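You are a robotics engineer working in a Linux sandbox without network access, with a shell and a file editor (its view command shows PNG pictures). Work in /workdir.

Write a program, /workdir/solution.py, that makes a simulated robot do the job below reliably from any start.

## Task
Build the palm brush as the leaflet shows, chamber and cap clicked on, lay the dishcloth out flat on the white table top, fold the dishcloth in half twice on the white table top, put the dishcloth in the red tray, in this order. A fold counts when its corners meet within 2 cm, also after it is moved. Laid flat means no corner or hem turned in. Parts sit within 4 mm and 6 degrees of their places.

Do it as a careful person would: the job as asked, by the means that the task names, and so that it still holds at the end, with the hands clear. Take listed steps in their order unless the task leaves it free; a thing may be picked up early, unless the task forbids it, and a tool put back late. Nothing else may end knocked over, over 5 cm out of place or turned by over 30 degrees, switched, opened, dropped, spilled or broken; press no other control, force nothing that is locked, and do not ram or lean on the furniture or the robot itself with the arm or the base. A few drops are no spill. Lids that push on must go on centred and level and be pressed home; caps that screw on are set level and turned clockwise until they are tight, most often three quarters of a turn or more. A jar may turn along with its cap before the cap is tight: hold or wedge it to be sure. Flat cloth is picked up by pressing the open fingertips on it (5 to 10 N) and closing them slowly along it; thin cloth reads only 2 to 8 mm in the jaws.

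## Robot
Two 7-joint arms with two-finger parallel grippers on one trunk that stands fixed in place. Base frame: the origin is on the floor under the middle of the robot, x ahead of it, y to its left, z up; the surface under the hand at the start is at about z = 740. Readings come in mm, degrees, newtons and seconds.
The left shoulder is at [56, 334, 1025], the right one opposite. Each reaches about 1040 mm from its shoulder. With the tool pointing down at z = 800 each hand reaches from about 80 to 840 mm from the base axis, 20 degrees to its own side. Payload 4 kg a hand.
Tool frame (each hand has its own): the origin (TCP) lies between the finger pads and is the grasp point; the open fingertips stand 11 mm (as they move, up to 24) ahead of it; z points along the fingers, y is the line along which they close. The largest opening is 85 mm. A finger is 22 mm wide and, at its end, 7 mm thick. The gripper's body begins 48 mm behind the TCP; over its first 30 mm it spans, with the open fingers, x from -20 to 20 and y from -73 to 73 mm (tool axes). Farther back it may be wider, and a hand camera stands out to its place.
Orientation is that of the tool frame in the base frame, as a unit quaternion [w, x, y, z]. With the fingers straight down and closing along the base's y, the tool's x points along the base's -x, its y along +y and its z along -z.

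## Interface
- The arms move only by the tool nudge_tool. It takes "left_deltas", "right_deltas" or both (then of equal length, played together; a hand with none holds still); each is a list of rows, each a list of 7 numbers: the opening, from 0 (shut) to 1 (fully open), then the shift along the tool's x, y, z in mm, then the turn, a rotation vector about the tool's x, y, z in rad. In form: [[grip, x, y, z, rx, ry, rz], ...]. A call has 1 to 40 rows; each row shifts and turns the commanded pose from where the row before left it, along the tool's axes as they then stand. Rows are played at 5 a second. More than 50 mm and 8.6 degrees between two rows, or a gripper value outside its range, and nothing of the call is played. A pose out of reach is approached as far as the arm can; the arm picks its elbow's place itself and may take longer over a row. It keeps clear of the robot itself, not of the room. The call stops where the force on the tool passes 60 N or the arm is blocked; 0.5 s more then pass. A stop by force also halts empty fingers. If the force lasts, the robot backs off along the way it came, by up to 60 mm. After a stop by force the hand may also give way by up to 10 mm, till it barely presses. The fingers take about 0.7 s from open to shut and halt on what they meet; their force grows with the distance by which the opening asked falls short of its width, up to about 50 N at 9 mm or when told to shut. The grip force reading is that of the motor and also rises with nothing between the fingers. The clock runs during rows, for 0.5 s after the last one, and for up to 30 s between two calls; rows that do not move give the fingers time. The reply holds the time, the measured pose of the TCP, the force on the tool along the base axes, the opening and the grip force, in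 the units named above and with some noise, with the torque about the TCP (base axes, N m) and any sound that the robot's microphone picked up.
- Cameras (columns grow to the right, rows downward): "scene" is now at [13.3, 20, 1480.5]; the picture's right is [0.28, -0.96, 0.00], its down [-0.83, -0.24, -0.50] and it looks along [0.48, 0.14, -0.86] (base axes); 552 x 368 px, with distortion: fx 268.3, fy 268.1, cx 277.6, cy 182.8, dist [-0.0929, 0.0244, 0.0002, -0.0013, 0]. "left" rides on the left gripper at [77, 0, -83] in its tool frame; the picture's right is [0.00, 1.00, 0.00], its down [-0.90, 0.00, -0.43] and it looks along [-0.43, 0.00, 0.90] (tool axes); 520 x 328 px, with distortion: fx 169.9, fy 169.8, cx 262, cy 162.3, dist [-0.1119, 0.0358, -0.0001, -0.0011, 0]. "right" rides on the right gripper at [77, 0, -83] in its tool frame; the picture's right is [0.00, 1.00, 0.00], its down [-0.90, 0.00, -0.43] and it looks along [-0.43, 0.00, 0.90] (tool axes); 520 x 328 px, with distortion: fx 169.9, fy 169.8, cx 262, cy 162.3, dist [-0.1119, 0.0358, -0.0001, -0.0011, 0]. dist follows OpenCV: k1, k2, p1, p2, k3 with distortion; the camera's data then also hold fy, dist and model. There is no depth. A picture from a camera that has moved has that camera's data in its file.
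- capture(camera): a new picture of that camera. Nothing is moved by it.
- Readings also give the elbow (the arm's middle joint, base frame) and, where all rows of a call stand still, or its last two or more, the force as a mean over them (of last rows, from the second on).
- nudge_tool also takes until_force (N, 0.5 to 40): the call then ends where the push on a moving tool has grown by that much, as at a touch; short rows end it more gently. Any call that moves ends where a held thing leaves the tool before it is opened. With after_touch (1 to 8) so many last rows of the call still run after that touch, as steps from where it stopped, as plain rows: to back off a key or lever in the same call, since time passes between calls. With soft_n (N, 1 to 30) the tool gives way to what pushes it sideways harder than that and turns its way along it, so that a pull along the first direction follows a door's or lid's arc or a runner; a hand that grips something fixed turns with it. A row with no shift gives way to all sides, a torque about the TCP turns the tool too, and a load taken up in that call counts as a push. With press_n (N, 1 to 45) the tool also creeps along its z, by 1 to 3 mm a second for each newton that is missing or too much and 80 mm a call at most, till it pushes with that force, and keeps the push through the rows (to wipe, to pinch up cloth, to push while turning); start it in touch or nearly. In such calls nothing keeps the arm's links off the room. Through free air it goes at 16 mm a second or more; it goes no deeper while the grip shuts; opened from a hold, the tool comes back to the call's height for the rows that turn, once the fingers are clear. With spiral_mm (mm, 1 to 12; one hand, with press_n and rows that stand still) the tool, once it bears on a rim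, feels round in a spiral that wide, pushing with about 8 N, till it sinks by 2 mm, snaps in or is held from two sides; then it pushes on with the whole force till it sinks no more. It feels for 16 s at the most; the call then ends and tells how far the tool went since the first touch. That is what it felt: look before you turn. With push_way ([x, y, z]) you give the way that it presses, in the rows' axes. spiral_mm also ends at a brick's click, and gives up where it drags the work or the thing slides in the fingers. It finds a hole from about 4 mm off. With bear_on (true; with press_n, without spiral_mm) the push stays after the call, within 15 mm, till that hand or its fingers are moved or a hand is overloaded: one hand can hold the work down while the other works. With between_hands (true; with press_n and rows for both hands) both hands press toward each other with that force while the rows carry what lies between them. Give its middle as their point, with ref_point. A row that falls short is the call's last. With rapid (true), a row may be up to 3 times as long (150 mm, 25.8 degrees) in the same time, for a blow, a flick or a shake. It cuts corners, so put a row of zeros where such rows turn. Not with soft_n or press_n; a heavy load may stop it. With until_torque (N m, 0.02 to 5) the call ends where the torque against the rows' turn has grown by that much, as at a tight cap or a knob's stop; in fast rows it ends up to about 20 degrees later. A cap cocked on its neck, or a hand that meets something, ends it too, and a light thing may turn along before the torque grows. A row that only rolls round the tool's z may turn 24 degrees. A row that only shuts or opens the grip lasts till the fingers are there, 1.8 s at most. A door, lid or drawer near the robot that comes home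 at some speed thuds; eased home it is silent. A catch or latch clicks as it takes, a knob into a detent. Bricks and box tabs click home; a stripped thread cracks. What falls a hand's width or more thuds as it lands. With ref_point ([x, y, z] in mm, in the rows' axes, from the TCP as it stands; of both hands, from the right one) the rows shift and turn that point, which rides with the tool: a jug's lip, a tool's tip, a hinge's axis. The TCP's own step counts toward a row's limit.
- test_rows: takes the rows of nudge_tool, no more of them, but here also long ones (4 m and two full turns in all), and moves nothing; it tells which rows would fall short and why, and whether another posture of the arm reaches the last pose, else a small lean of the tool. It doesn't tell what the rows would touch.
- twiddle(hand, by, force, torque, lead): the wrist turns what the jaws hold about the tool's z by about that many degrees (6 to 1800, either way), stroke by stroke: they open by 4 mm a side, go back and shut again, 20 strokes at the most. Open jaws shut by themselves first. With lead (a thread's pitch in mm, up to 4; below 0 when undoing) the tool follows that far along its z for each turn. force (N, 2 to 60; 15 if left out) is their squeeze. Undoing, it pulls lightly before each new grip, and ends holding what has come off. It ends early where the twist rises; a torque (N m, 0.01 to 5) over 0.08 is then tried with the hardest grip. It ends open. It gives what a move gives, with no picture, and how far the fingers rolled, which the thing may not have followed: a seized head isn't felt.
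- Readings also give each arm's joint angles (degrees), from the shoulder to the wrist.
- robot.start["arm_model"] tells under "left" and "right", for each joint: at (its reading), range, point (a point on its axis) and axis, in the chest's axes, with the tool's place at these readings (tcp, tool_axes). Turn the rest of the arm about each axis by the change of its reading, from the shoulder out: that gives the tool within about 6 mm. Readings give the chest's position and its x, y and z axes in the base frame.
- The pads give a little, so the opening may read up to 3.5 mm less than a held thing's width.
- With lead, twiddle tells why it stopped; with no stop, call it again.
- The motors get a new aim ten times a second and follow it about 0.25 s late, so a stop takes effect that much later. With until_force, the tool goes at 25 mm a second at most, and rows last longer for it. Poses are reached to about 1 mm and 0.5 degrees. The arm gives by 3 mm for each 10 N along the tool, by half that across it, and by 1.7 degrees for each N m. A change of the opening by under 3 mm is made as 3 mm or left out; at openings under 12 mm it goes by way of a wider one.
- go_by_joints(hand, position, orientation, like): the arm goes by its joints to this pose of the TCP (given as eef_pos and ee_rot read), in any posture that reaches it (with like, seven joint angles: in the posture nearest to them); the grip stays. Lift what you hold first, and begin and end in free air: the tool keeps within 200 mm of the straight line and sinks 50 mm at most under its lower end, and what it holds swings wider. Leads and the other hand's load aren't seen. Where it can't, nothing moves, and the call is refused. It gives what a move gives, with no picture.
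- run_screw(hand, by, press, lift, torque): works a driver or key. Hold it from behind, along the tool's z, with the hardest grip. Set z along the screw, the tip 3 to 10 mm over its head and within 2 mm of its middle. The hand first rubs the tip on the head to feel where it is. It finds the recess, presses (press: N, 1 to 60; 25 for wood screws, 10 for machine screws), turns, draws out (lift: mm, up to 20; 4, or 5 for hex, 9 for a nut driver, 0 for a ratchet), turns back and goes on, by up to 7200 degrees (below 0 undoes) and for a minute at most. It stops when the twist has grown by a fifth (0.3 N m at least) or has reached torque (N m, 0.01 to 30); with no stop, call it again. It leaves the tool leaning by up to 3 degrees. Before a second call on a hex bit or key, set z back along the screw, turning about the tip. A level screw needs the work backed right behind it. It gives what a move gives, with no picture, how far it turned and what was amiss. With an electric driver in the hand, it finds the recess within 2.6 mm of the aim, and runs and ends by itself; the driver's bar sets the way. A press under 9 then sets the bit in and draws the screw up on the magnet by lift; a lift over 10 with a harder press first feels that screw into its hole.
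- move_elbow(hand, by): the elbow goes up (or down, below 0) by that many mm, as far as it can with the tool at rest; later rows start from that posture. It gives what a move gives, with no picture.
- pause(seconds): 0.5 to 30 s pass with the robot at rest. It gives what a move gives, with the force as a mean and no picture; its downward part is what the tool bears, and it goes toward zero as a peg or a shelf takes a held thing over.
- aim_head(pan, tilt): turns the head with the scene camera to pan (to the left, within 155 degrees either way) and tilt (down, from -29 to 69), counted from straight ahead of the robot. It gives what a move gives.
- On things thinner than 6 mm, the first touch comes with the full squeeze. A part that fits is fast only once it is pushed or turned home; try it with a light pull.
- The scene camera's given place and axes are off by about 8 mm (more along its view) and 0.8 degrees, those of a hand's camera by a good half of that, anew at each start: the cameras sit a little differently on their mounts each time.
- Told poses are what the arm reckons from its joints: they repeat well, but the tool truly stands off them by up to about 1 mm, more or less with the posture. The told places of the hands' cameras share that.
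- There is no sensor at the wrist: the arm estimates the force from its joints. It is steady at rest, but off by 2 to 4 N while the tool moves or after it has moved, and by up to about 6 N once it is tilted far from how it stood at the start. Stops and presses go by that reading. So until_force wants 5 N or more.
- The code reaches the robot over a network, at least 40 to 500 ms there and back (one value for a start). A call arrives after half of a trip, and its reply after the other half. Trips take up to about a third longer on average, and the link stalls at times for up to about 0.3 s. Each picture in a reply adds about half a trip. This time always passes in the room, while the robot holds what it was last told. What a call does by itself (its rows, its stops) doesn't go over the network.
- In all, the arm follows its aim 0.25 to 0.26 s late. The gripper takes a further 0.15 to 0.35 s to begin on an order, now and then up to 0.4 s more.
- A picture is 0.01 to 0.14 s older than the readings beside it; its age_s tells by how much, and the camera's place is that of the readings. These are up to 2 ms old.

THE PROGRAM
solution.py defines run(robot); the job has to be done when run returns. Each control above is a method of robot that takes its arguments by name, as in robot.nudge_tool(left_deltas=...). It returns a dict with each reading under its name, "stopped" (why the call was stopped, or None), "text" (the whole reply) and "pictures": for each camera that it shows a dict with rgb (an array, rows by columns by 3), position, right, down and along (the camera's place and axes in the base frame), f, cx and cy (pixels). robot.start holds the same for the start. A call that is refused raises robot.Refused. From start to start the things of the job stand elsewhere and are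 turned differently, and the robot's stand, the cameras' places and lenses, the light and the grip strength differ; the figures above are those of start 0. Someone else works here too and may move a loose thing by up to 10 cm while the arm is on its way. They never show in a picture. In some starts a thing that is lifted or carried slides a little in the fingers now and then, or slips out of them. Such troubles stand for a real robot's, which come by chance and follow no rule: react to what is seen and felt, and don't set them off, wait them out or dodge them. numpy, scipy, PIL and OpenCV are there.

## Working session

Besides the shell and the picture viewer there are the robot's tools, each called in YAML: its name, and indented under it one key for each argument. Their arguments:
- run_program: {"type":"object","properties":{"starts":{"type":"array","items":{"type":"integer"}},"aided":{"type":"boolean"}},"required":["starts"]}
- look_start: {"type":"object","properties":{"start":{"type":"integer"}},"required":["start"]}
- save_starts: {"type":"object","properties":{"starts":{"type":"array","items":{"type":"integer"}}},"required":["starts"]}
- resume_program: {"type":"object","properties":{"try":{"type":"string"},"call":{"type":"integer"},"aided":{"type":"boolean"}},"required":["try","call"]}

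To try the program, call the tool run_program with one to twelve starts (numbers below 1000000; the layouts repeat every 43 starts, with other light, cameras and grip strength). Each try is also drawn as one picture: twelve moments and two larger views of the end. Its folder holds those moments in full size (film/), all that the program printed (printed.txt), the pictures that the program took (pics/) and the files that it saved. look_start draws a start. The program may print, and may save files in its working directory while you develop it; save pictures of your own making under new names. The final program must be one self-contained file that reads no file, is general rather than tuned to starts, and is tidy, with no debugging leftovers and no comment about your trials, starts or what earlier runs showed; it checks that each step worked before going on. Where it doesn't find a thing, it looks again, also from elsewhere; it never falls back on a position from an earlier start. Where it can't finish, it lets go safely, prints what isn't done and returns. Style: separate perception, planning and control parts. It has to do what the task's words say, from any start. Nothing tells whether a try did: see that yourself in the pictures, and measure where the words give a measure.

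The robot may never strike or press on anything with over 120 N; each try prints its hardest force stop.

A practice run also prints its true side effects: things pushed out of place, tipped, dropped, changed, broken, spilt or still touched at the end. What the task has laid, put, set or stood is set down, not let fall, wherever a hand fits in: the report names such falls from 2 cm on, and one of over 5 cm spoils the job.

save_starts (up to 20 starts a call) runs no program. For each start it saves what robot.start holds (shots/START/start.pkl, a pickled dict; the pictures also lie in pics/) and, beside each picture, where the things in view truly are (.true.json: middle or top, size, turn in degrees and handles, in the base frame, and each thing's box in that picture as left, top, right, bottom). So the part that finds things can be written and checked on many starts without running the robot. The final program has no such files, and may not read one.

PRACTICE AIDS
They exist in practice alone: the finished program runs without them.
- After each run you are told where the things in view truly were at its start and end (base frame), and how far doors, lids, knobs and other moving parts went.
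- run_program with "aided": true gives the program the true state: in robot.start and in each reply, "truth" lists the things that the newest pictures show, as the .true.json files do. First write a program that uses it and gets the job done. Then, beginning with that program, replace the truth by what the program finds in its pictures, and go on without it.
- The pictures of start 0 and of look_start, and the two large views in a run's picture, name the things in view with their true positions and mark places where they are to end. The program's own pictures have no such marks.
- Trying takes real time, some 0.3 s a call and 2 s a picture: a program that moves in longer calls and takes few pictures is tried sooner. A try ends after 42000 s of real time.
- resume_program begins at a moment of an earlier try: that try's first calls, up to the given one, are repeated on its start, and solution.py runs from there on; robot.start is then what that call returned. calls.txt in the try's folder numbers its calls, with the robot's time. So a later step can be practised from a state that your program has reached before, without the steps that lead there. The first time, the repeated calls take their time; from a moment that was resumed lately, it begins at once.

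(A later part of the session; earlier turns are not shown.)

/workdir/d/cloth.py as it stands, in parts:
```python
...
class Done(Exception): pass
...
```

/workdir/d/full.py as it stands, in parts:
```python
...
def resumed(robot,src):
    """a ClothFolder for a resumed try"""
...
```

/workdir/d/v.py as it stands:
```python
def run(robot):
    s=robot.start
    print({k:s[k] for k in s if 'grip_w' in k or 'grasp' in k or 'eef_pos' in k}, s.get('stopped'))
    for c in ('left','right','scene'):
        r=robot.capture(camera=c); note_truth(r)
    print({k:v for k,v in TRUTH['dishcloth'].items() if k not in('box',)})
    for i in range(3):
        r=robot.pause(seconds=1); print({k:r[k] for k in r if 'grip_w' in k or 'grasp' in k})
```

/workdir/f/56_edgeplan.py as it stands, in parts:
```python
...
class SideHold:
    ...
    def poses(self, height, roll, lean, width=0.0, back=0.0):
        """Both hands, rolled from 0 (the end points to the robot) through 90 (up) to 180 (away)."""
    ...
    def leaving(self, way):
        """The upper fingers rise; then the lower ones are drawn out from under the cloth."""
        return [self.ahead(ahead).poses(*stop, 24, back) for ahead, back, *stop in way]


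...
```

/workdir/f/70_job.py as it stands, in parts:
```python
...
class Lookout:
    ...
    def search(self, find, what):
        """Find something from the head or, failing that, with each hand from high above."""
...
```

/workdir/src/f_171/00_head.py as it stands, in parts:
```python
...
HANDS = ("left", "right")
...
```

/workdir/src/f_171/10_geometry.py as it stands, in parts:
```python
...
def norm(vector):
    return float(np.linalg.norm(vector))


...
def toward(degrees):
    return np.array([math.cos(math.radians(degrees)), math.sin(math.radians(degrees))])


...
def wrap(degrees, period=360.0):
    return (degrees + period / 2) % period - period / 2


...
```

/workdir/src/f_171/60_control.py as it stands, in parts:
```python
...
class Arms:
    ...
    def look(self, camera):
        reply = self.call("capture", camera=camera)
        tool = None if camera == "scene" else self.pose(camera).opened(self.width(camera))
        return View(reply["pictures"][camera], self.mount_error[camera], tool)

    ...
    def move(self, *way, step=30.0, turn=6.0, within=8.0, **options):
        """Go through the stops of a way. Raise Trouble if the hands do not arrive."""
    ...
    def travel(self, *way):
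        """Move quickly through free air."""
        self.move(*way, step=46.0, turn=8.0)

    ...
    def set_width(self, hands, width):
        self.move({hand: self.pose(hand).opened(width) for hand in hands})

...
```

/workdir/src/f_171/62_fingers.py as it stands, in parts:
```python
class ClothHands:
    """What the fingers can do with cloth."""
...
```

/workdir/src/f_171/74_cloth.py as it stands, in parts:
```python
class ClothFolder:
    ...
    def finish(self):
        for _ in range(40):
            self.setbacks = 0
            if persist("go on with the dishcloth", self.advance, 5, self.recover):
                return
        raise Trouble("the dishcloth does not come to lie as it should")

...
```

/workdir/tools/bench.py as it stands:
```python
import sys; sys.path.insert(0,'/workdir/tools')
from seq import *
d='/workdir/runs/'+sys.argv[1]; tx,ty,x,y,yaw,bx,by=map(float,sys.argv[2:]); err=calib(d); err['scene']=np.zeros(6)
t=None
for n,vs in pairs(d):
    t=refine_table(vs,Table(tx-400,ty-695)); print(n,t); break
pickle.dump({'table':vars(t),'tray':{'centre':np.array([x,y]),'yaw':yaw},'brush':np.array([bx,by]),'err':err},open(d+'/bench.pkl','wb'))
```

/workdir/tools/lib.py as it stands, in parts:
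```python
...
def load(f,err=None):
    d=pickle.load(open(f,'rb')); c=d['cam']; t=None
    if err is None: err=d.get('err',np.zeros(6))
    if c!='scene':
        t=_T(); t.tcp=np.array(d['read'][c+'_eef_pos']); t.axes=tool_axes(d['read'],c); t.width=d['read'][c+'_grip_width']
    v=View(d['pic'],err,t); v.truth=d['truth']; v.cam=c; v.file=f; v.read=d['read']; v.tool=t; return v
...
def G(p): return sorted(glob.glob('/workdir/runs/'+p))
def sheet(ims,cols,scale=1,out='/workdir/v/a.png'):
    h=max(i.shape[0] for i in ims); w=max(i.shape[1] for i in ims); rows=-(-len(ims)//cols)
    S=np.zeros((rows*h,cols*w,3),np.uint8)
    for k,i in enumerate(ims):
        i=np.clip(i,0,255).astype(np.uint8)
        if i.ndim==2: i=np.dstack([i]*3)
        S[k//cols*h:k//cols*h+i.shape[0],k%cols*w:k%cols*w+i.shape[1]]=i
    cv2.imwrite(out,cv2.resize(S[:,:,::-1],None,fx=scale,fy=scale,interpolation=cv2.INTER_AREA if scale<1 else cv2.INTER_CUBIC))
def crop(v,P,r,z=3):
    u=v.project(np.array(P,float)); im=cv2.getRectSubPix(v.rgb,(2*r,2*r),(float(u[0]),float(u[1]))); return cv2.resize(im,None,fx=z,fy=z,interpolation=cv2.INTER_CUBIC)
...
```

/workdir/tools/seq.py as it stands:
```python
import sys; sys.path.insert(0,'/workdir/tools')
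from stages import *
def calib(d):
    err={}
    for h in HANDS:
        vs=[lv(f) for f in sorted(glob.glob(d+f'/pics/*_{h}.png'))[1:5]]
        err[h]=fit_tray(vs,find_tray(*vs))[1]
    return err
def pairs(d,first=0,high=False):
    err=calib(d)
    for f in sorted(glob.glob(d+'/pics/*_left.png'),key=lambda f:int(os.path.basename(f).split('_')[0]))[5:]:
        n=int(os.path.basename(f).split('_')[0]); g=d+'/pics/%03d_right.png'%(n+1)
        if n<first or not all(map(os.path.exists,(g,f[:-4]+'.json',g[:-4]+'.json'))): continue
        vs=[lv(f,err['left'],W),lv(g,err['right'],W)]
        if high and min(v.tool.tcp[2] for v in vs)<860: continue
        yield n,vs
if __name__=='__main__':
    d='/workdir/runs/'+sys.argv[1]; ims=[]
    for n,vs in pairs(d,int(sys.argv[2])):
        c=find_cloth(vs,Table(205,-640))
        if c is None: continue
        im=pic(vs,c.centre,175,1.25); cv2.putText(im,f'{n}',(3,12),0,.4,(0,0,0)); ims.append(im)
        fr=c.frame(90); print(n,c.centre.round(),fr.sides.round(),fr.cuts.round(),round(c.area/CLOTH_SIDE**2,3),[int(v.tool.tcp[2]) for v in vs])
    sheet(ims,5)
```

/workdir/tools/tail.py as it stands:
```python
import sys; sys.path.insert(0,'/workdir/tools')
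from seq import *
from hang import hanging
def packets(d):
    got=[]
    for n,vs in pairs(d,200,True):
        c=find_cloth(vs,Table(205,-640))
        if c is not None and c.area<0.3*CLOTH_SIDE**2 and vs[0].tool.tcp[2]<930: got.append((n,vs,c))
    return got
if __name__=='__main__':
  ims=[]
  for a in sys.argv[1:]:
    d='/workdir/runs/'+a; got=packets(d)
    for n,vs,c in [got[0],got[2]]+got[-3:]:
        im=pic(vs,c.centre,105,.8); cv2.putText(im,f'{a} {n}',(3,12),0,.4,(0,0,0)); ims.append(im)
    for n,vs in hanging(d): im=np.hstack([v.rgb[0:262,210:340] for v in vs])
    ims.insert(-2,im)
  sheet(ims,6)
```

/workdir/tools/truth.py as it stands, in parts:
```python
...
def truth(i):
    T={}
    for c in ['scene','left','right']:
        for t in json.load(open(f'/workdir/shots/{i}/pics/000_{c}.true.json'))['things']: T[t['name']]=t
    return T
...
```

View /workdir/v/a.png

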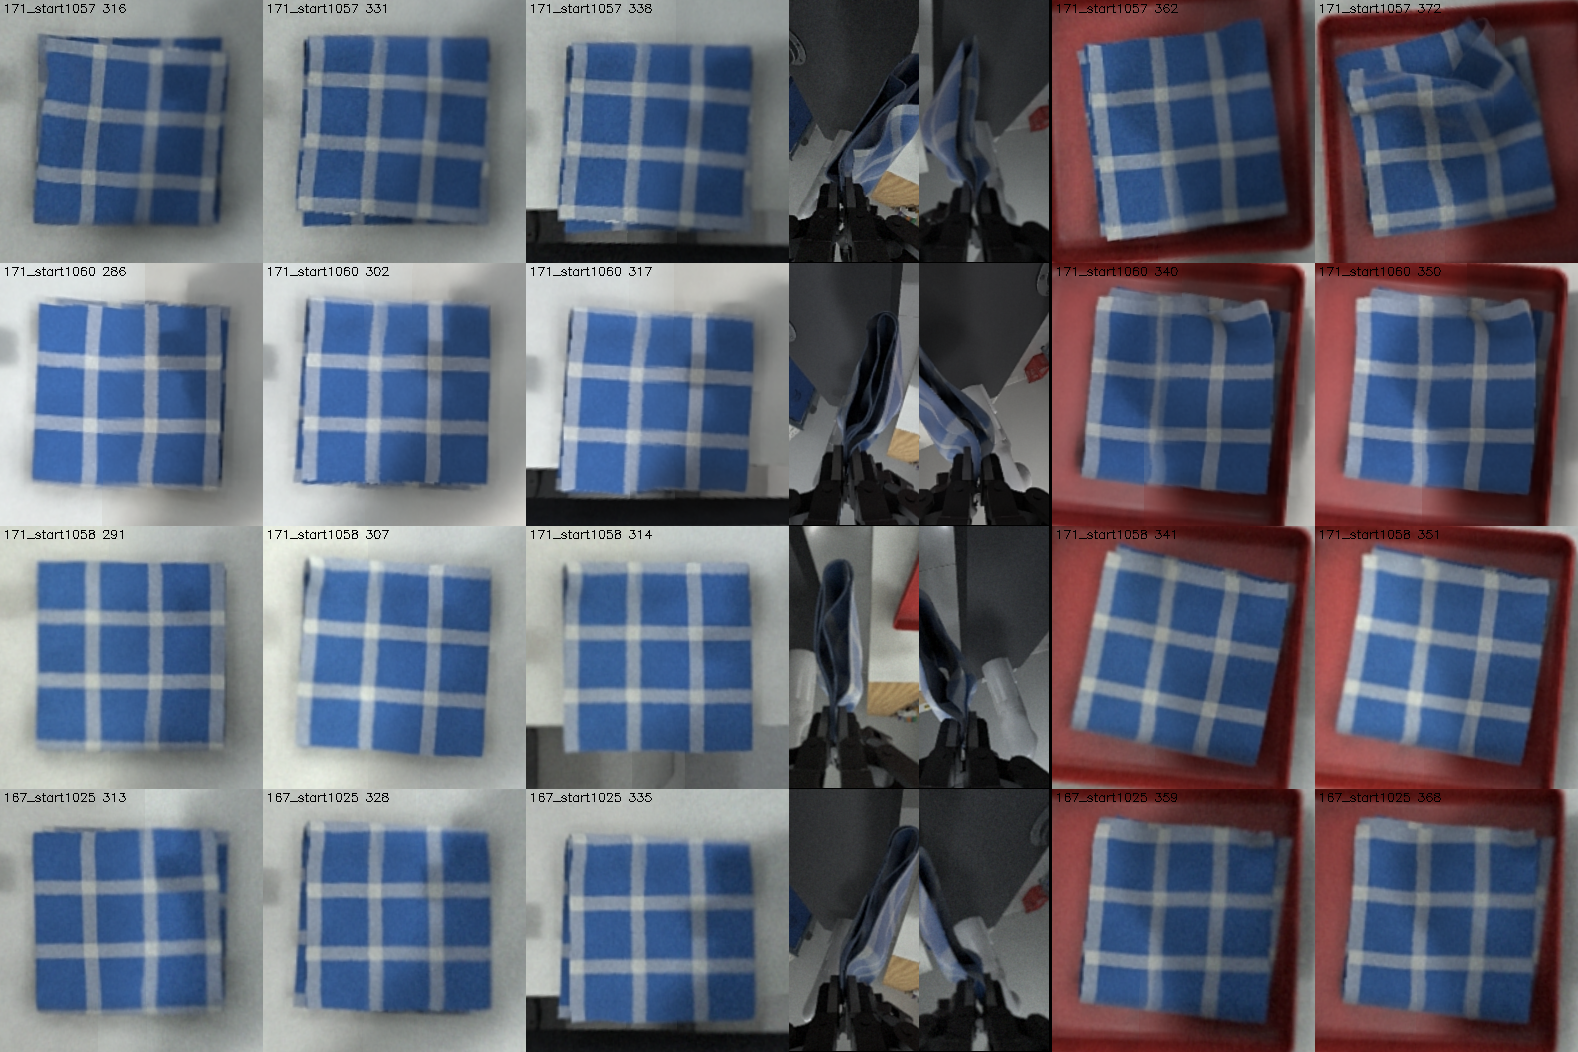

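```bash
cd /workdir; tail -14 runs/157_start177/log.txt | cut -c1-170; grep -n "ALL_LAYERS\|ONE_LAYER" f/54_clothplan.py; sed -n '/^class Smoothing/,/^$/p;/^def plan_smoothing/,/^$/p' f/54_clothplan.py; python - <<'E'
import glob,re,numpy as np
for f in sorted(glob.glob('runs/*/log.txt')):
    run=int(f.split('/')[1].split('_')[0])
    if run not in (133,137,150,157): continue
    L=[l for l in open(f) if 'SPREAD' in l or 'landed' in l]
    i=[k for k,l in enumerate(L) if 'landed' in l]
    if len(i)!=1: continue
    out=[]
    for l in L[i[0]-1:i[0]+3]:
        c={int(k):np.array([float(x),float(y),float(z)]) for k,x,y,z in re.findall(r'(\d)\((-?\d+),(-?\d+),z?(-?\d+)\)',l)}
        out.append((c,re.search(r'(?:SPREAD |S)(\d+)',l)[1]))
    if len(out)<4: continue
    o=sorted(out[0][0],key=lambda k:out[0][0][k][2]); top,bot=o[0],o[-1]
    print(f.split('/')[1][-8:].replace('start',''),' '.join(f"{s}({(c[top]-c[bot])[0]:.0f},{(c[top]-c[bot])[1]:.0f},{(c[top]-c[bot])[2]:.0f})" for c,s in out))
E
```

```text
750 c367 v80   by joints m l [41,50,-27,62,22,73,24]>[53,47,0,63,0,70,37]
750 c369 v82 SEEN 0.26 top 19 SPREAD 12 c0(0,0,z6) c2(-8,-5,z6) c3(-1,-2,z7) c1(-9,-6,z11) | a0.24 [148,144,145,150] [7,4,2,3] turn
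770 c376 v84 SEEN 0.27 top 18 SPREAD 14 c0(0,0,z6) c2(-7,10,z6) c3(-3,1,z7) c1(-7,12,z10) | a0.25 [143,154,145,154] [2,7,2,9] turn
790 c383 v86 SEEN 0.27 top 18 SPREAD 16 c0(0,0,z6) c2(10,8,z6) c3(1,4,z7) c1(12,9,z10) | a0.25 [148,150,151,141] [2,1,6,6] put_in_tray
790 c383 v86   slide [[-110, 0], [-111, 0]] over [-90. -91.]
806 c390 v88 SEEN 0.27 top 17 SPREAD 19 c0(0,0,z0) c3(2,5,z2) c2(11,9,z4) c1(13,12,z8) | a0.21 [147,129,152,116] [1,2,1,0] put_in_tray
808 c391 v88   by joints m l [57,38,-16,84,11,60,15]>[57,38,-16,84,11,60,14]
820 c399 v91   faces w4.4 f35 w4.4 f37 like 0.88 over [20. 24.] pulled [-3. -9.]
831 c403 v93   tray n2 err [ 3. -0.] -1
841 c406 v95   landed S25 0(63,44,37) 3(57,48,37) 2(47,56,39) 1(44,60,41) w4.0 4.8
857 c412 v95   by joints m l [-80,30,-65,86,27,81,44]>[-46,17,-9,87,2,76,67]
862 c415 v97 SEEN 0.26 top 26 SPREAD 13 c1(0,0,z5) c3(6,-11,z7) c2(-2,-2,z8) c0(3,-11,z10) | a0.25 [147,149,147,151] [3,6,3,2] neaten
882 c424 v99 SEEN 0.26 top 26 SPREAD 12 c1(0,0,z5) c3(6,-10,z7) c0(3,-7,z8) c2(-2,-2,z8) | a0.25 [146,151,147,151] [3,7,3,2] None
891 c427 v100 The job is done.
96:ONE_LAYER = Smoothing(36, 50, 6, 0, 0)
98:ALL_LAYERS = Smoothing(42, 40, 0, -2.5, 10)
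class Smoothing:
    """A stroke of one opening finger out over a corner, while the other finger pins the cloth."""

def plan_smoothing(hand, corner, outward, stroke, bench):
    """The closed hand just inside a corner, from where it can open out over the tip; None if there is no room."""
    def merit(pose):
        opening = [pose.shifted(at_height(outward * (width / 2 + stroke.pull), -8)).spread(width)
                   for width in np.linspace(0, stroke.length, 6)]
        gap = min(12.0, *(bench.clearance({hand: stop}) for stop in opening))
        return gap - 0.01 * abs(wrist_turn(hand, pose.tcp, pose.yaw) - 170)
    poses = closing_along(hand, corner - outward * stroke.inset, outward, 0.0, stroke.roll)
    best = max((pose.raised(stroke.height) for pose in poses), key=merit, default=None)
    return best if best and merit(best) > 2 else None

100 15(-3,-1,-15) 11(9,-7,1) 10(1,-5,4) 9(3,-4,4)
_91 10(-1,1,-10) 9(6,-7,1) 6(-1,-3,5) 5(-1,-1,4)
_92 12(2,10,-7) 10(0,2,7) 19(-9,17,1) 20(-11,17,0)
_93 13(-4,7,-10) 10(8,-1,6) 8(-1,3,6) 10(-2,5,5)
_95 9(2,3,-8) 8(2,-3,0) 19(-8,9,4) 15(-7,8,4)
_96 14(-5,4,-13) 10(8,-6,3) 7(2,-2,6) 6(2,-1,6)
_97 10(2,-2,-10) 7(3,-6,0) 10(-3,-8,5) 8(-4,-4,5)
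_98 10(-3,0,-10) 8(6,-5,2) 5(0,-1,5) 4(0,0,4)
_99 13(-4,5,-11) 10(7,-4,4) 10(-1,8,6) 11(-2,8,4)
101 14(-5,1,-13) 10(7,-7,0) 6(1,-5,4) 6(2,-2,5)
102 13(-6,-3,-11) 12(10,-8,2) 10(-2,7,4) 10(-3,7,4)
103 12(-2,-1,-12) 8(6,-6,0) 9(1,-6,6) 8(0,-4,7)
104 16(-1,9,-13) 28(10,-14,-4) 16(-2,-3,16) 11(-1,5,9)
105 16(-5,-2,-15) 11(8,-6,1) 9(1,-3,4) 9(2,-2,4)
106 11(-4,1,-10) 9(7,-6,2) 9(1,-6,7) 6(0,-4,5)
107 13(-4,-3,-12) 9(5,-7,1) 7(-2,1,6) 6(-1,0,4)
108 14(-10,0,-10) 12(10,-6,3) 8(3,2,4) 7(3,2,4)
109 12(3,5,-11) 6(1,-1,3) 12(-6,9,5) 13(-7,10,4)
110 14(-5,-3,-13) 12(8,-10,0) 10(-1,6,4) 9(0,6,4)
132 19(-11,-14,-7) 32(0,-3,31) 15(11,0,4) 15(11,0,4)
136 18(-12,-7,-12) 19(15,-12,-1) 8(2,0,3) 8(3,2,3)
137 15(-2,-2,-15) 19(11,-14,-5) 13(-4,-10,7) 10(-3,-6,8)
142 11(0,-2,-11) 13(6,-10,-4) 5(-1,-1,5) 5(-1,0,5)
145 12(-5,-4,-9) 17(11,-10,0) 6(-1,-3,4) 5(0,-1,4)
153 16(-8,-8,-12) 19(14,-13,-2) 14(4,-13,4) 13(4,-12,4)
154 8(-2,0,-8) 10(6,-7,-1) 10(-2,-8,5) 10(-2,-8,5)
155 8(-1,-1,-8) 9(7,-5,2) 6(-5,1,4) 7(-5,2,4)
156 19(-9,-4,-16) 15(11,-10,-2) 14(0,-4,13) 9(0,0,5)
134 10(3,1,-8) 8(1,-3,0) 9(-8,-1,5) 9(-7,-1,5)
158 19(-9,-1,-17) 18(15,-11,0) 12(7,-9,4) 9(6,-5,4)
167 9(0,1,-9) 6(3,-4,0) 7(-4,-2,5) 6(-4,0,5)
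177 19(-13,-12,-8) 25(19,-16,-4) 13(3,-11,5) 12(3,-7,3)
180 26(-6,-12,-20) 27(7,-15,7) 26(-4,-4,8) 25(-2,-4,10)
196 13(-4,-2,-12) 11(8,-6,0) 7(-2,4,3) 10(-1,8,4)
204 16(-5,-6,-14) 13(7,-9,-3) 12(-9,4,7) 13(-9,5,6)
223 9(0,-1,-9) 9(5,-7,0) 8(-5,-3,6) 6(-4,-1,5)
```

```bash
cd /workdir; sed -n 266,300p runs/171_start1060/calls.txt | cut -d' ' -f1,2,4 | tr '\n' ';'; sed -n '/^def resumed/,/^def /p' d/cloth.py d/full.py | head -24; python tools/bench.py 171_start1060 610 150 337 40 85 637 -67
```

```text
266 503.2 nudge_tool;267 503.3 capture;268 503.5 capture;269 506.6 nudge_tool;270 508.6 nudge_tool;271 510.7 nudge_tool;272 512.5 nudge_tool;273 515.5 nudge_tool;274 515.6 capture;275 515.8 capture;276 516.8 move_elbow;277 521.3 nudge_tool;278 521.4 capture;279 521.6 capture;280 524.0 nudge_tool;281 525.6 nudge_tool;282 528.0 nudge_tool;283 528.8 nudge_tool;284 533.2 nudge_tool;285 538.8 nudge_tool;286 538.9 capture;287 539.0 capture;288 539.1 capture;289 547.0 nudge_tool;290 548.5 nudge_tool;291 549.3 nudge_tool;292 552.3 nudge_tool;293 553.6 nudge_tool;294 559.0 nudge_tool;295 562.6 nudge_tool;296 564.1 move_elbow;297 564.2 capture;298 564.3 capture;299 567.8 nudge_tool;300 570.2 nudge_tool;def resumed(robot,src):
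    """a ClothFolder for a resumed try"""
    d=pickle.load(open(f'/workdir/runs/{src}_start{startno()}/bench.pkl','rb'))
    A=Arms(Spy(robot)); A.mount_error=d['err']
    L=Lookout.__new__(Lookout); L.arms=A; L.last=None
    A.look('left')
    L.search=lambda *a: Tray(**{k:v for k,v in d['tray'].items() if k in Tray.__dataclass_fields__})
    m=ClothFolder.measure_table; ClothFolder.measure_table=lambda s: Table(**d['table'])
    F=ClothFolder(A,L,d['brush']); del L.search; ClothFolder.measure_table=m
    F.expected=np.array(TRUTH['dishcloth']['centre'][:2]); DEV['F']=F
    return F
159 Table(front=209.29674788122537, right=-548.7916196715387)
```

```bash
cd /workdir && cat > d/rl.py <<'E'
VAR=dict(slack=12,widen=0)
def st(tag,pics=True):
    A=DEV['arms']
    for c in (('left','scene','right') if pics else ('right',)): A.look(c)
    t=DEV['F'].bench.tray; a=wrap(t.yaw-90,90); T=np.array([toward(a),toward(a+90)]); c=cc(); p=(c[:,:2]-t.centre)@T.T; m=(np.array(TRUTH['dishcloth']['centre'][:2])-t.centre)@T.T
    o=(np.array(TRUTH['dishcloth']['corners'])[:,:2]-t.centre)@T.T
    log(f"@ {tag} S{np.linalg.norm(c[:,None]-c,axis=-1).max():.0f} "+' '.join(f"({p[k,0]:.0f},{p[k,1]:.0f},{c[k,2]-740:.0f})" for k in (0,3,2,1))+f" mid {m.round()} top {TRUTH['dishcloth']['top_z']-740:.0f}")
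def put_down(self, hold, way):
    st('landed')
    if VAR['widen']:
        hold=replace(hold,span=hold.span+VAR['widen']); self.arms.move(hold.poses(*way[0][2:]),step=3.); st('widened')
    opened, *away = hold.leaving(way)
    self.arms.move(hold.poses(*way[0][2:], 12), opened)
    self.arms.set_width(HANDS, 24); st('opened')
    for k in away: self.arms.move(k, step=8.0); st('away')
    self.arms.travel(hold.poses(200, 135, way[-1][-1], 24, 50)); st('left')
    raise Done()
ClothHands.put_down=put_down
def run(robot):
    global SLACK
    SLACK=VAR['slack']
    F=resumed(robot,171); F.folds,F.turns,F.smoothed=2,2,True; F.lengths=np.array([148.,148.])
    STOP.extend(['fetch','spread'])
    try: F.finish()
    except Done: pass
E
./mk cloth full stat rl
cat > tools/rv.py <<'E'
import sys; sys.path.insert(0,'/workdir/tools')
from lib import *
d=G(sys.argv[1]+'_*')[0]; L=[l for l in open(d+'/log.txt') if '@' in l]; ims=[]
for l in L:
    print(l.split('@')[1].rstrip()); n=int(l.split()[2][1:])
    a,s,b=[load(d+'/v%03d_%s.pkl'%(n+k,c)) for k,c in ((-2,'left'),(-1,'scene'),(0,'right'))]
    ims.append(np.vstack([a.rgb[30:230,130:410],b.rgb[30:230,110:390],crop(s,s.truth['dishcloth']['centre'],35,4)[:240]]))
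sheet(ims,6)
E
```

```text
(no output)
```

resume_program:
  try: "171_start1060"
  call: 275
  aided: true

```text
start 1060: the program ran to its end; ended at 573 s after 50 calls; force stops 0; side effects: none; picture: runs/172_start1060/film.png
truly, at the start (base frame, mm): drip dish middle [637.0, -67.0, 756.0], turned 14.0 degrees; drain grid middle [523.0, 165.0, 748.0], turned 19.0 degrees; bristle head middle [608.0, 277.0, 758.0], turned -106.0 degrees; soap chamber middle [610.0, 161.0, 759.0], turned -139.0 degrees; push cap middle [601.0, 68.0, 750.0], turned 54.0 degrees; dishcloth middle [580.0, -323.0, 759.0], its own corners [[555.0, -284.0, 741.0], [541.0, -373.0, 741.0], [669.0, -435.0, 742.0], [643.0, -210.0, 741.0]], 33% lying open; white table top top [610.0, 150.0, 740.0], turned 90.0 degrees; set tray top [337.0, 40.0, 744.0], turned -95.0 degrees; sandal soap middle [455.0, 315.0, 749.0], turned -81.0 degrees; rose soap middle [370.0, 315.0, 749.0], turned -95.0 degrees; red tray middle [337.0, 40.0, 754.0], turned -95.0 degrees; sampler box right back ear middle [511.0, 414.0, 741.0], turned to 0.0 degrees (shut 90.0, open 0.0); sampler box right side middle [422.0, 414.0, 741.0], turned to -0.0 degrees (shut 90.0, open 0.0); sampler box right lid wing middle [598.0, 425.0, 741.0], turned to 0.0 degrees (shut 90.0, open 0.0); sampler box right front ear middle [332.0, 414.0, 741.0], turned to -0.0 degrees (shut 90.0, open 0.0); brush leaflet middle [850.0, -30.0, 873.0], turned -91.0 degrees
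truly, at the end (base frame, mm): drip dish middle [637.0, -67.0, 756.0], turned 14.0 degrees; bristle head middle [638.0, -68.0, 782.0], turned -136.0 degrees; soap chamber middle [638.0, -68.0, 812.0], turned -157.0 degrees; push cap middle [638.0, -68.0, 835.0], turned 42.0 degrees; dishcloth middle [331.0, 58.0, 748.0], its own corners [[400.0, 127.0, 750.0], [399.0, 131.0, 745.0], [399.0, 129.0, 747.0], [399.0, 131.0, 748.0]], 26% lying open; white table top top [610.0, 150.0, 740.0], turned 90.0 degrees; set tray top [337.0, 40.0, 744.0], turned -95.0 degrees; red tray middle [337.0, 40.0, 754.0], turned -95.0 degrees; rose soap middle [370.0, 315.0, 749.0], turned -95.0 degrees; sandal soap middle [455.0, 315.0, 749.0], turned -81.0 degrees; sampler box right side middle [422.0, 414.0, 741.0], turned to -0.0 degrees (shut 90.0, open 0.0); sampler box right front ear middle [332.0, 414.0, 741.0], turned to -0.0 degrees (shut 90.0, open 0.0); sampler box right back ear middle [511.0, 414.0, 741.0], turned to 0.0 degrees (shut 90.0, open 0.0); sampler box right lid wing middle [598.0, 425.0, 741.0], turned to 0.0 degrees (shut 90.0, open 0.0); sampler box middle [422.0, 520.0, 741.0], turned -90.0 degrees; sampler box front wall middle [333.0, 520.0, 741.0], turned to -0.0 degrees (shut 90.0, open 0.0)
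truly, parts that move: sampler box right back ear turns from 90 (shut) to 0 (open) degrees: 0 at the start, 0 to 0 on the way, 0 at the end; sampler box right side turns from 90 (shut) to 0 (open) degrees: -0 at the start, -0 to -0 on the way, -0 at the end; sampler box right lid wing turns from 90 (shut) to 0 (open) degrees: 0 at the start, 0 to 0 on the way, 0 at the end; sampler box right front ear turns from 90 (shut) to 0 (open) degrees: -0 at the start, -0 to -0 on the way, -0 at the end; sampler box left side turns from 90 (shut) to 0 (open) degrees: -0 at the start, -0 to -0 on the way, -0 at the end; sampler box left front ear turns from 90 (shut) to 0 (open) degrees: -0 at the start, -0 to -0 on the way, -0 at the end; sampler box front wall turns from 90 (shut) to 0 (open) degrees: -0 at the start, -0 to -0 on the way, -0 at the end; sampler box wall top turns from 90 (shut) to 0 (open) degrees: -0 at the start, -0 to -0 on the way, -0 at the end
```

```bash
cd /workdir && python tools/rv.py 172
```

```text
 landed S11 (53,58,46) (45,65,46) (48,61,43) (46,64,44) mid [-6. -2.] top 46
 opened S10 (60,66,48) (54,71,48) (57,68,44) (52,70,42) mid [5. 5.] top 48
 away S6 (69,81,10) (68,85,8) (68,83,7) (68,85,5) mid [6. 6.] top 21
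 away S6 (69,81,10) (68,85,8) (68,83,7) (68,85,5) mid [6. 6.] top 21
 left S6 (69,81,10) (68,85,8) (68,83,7) (68,85,5) mid [6. 6.] top 21
```

View /workdir/v/a.png

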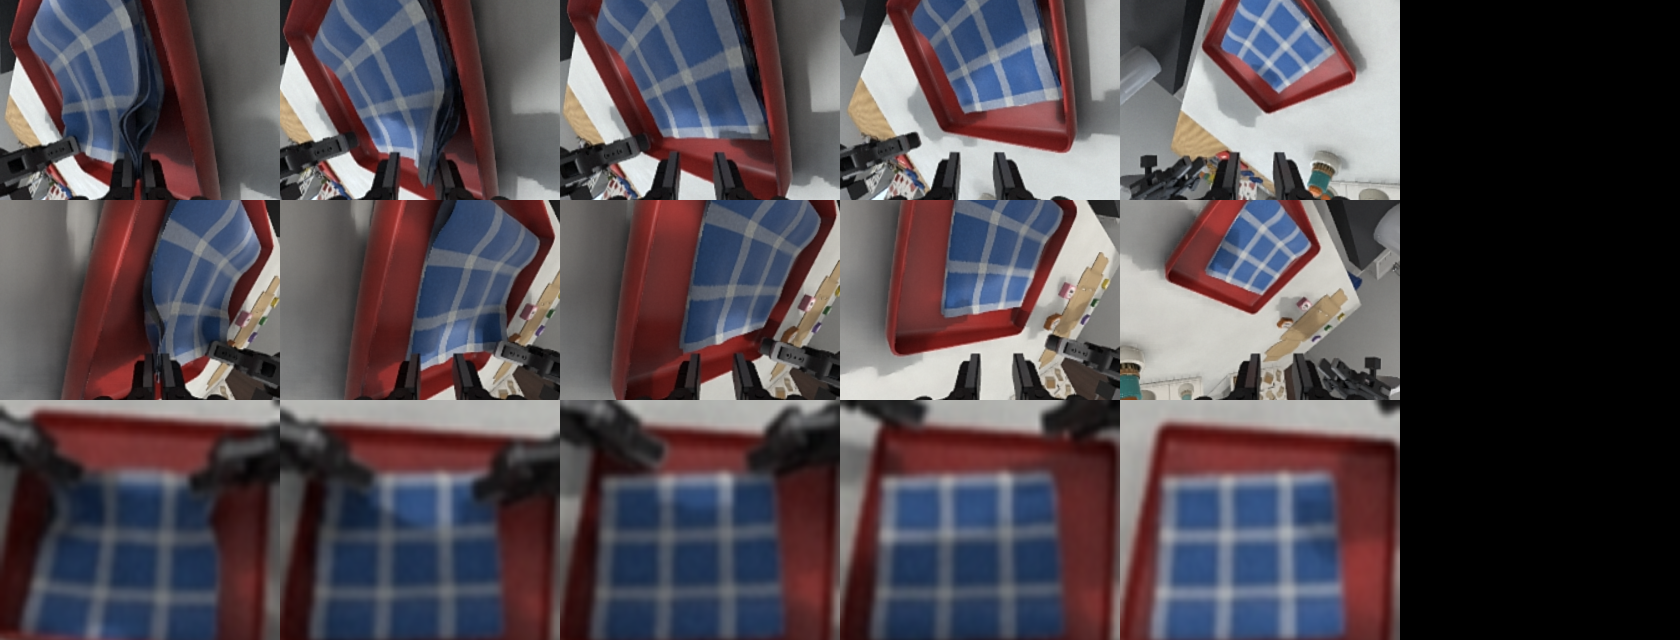

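```bash
cd /workdir && ls f d tools && wc -l f/*.py && cat mk
```

```text
d:
brush.py
ck.py
cl.py
cloth.py
common.py
eg.py
fl.py
flat.py
flipx.py
full.py
fv.py
gp.py
gq.py
gr.py
ib.py
inj.py
ir.py
ld.py
mf.py
pat.py
post.py
probe.py
rb.py
rf.py
rl.py
stat.py
survey.py
t1.py
t2.py
t3.py
t4.py
t5.py
t6.py
tl.py
v.py
v_brush.py

f:
00_head.py
10_geometry.py
20_view.py
25_tray.py
27_parts.py
30_cloth.py
50_reach.py
52_brushplan.py
54_clothplan.py
56_edgeplan.py
60_control.py
62_fingers.py
70_job.py
72_brush.py
74_cloth.py
80_run.py

tools:
armcheck.py
bench.py
cl1.py
cl2.py
close.py
cones.py
cq.py
cz.py
det.py
dr.py
ed.py
eg.py
f1.py
f2.py
f3.py
fw.py
hang.py
hv.py
judge.py
kin.py
kinds.py
lg
lib.py
m.py
montage.py
pk
plancheck.py
rl.py
rv.py
seq.py
sh.py
sl.py
sm
spread.py
stages.py
sv.py
tail.py
truth.py
    45 f/00_head.py
   122 f/10_geometry.py
   148 f/20_view.py
    71 f/25_tray.py
   139 f/27_parts.py
   191 f/30_cloth.py
    96 f/50_reach.py
    74 f/52_brushplan.py
   351 f/54_clothplan.py
   190 f/56_edgeplan.py
   224 f/60_control.py
   117 f/62_fingers.py
    84 f/70_job.py
   252 f/72_brush.py
   303 f/74_cloth.py
    21 f/80_run.py
  2428 total
#!/bin/bash
cd /workdir
python - "$@" <<'P'
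import sys,glob
s='\n\n'.join(open(f).read().rstrip('\n')+'\n' for f in sorted(glob.glob('f/*.py')))
if len(sys.argv)>1: s+='\n\n'+open('d/common.py').read()+''.join('\n'+open('d/'+n+'.py').read() for n in sys.argv[1:])
open('solution.py','w').write(s); compile(s,'solution.py','exec')
P
```

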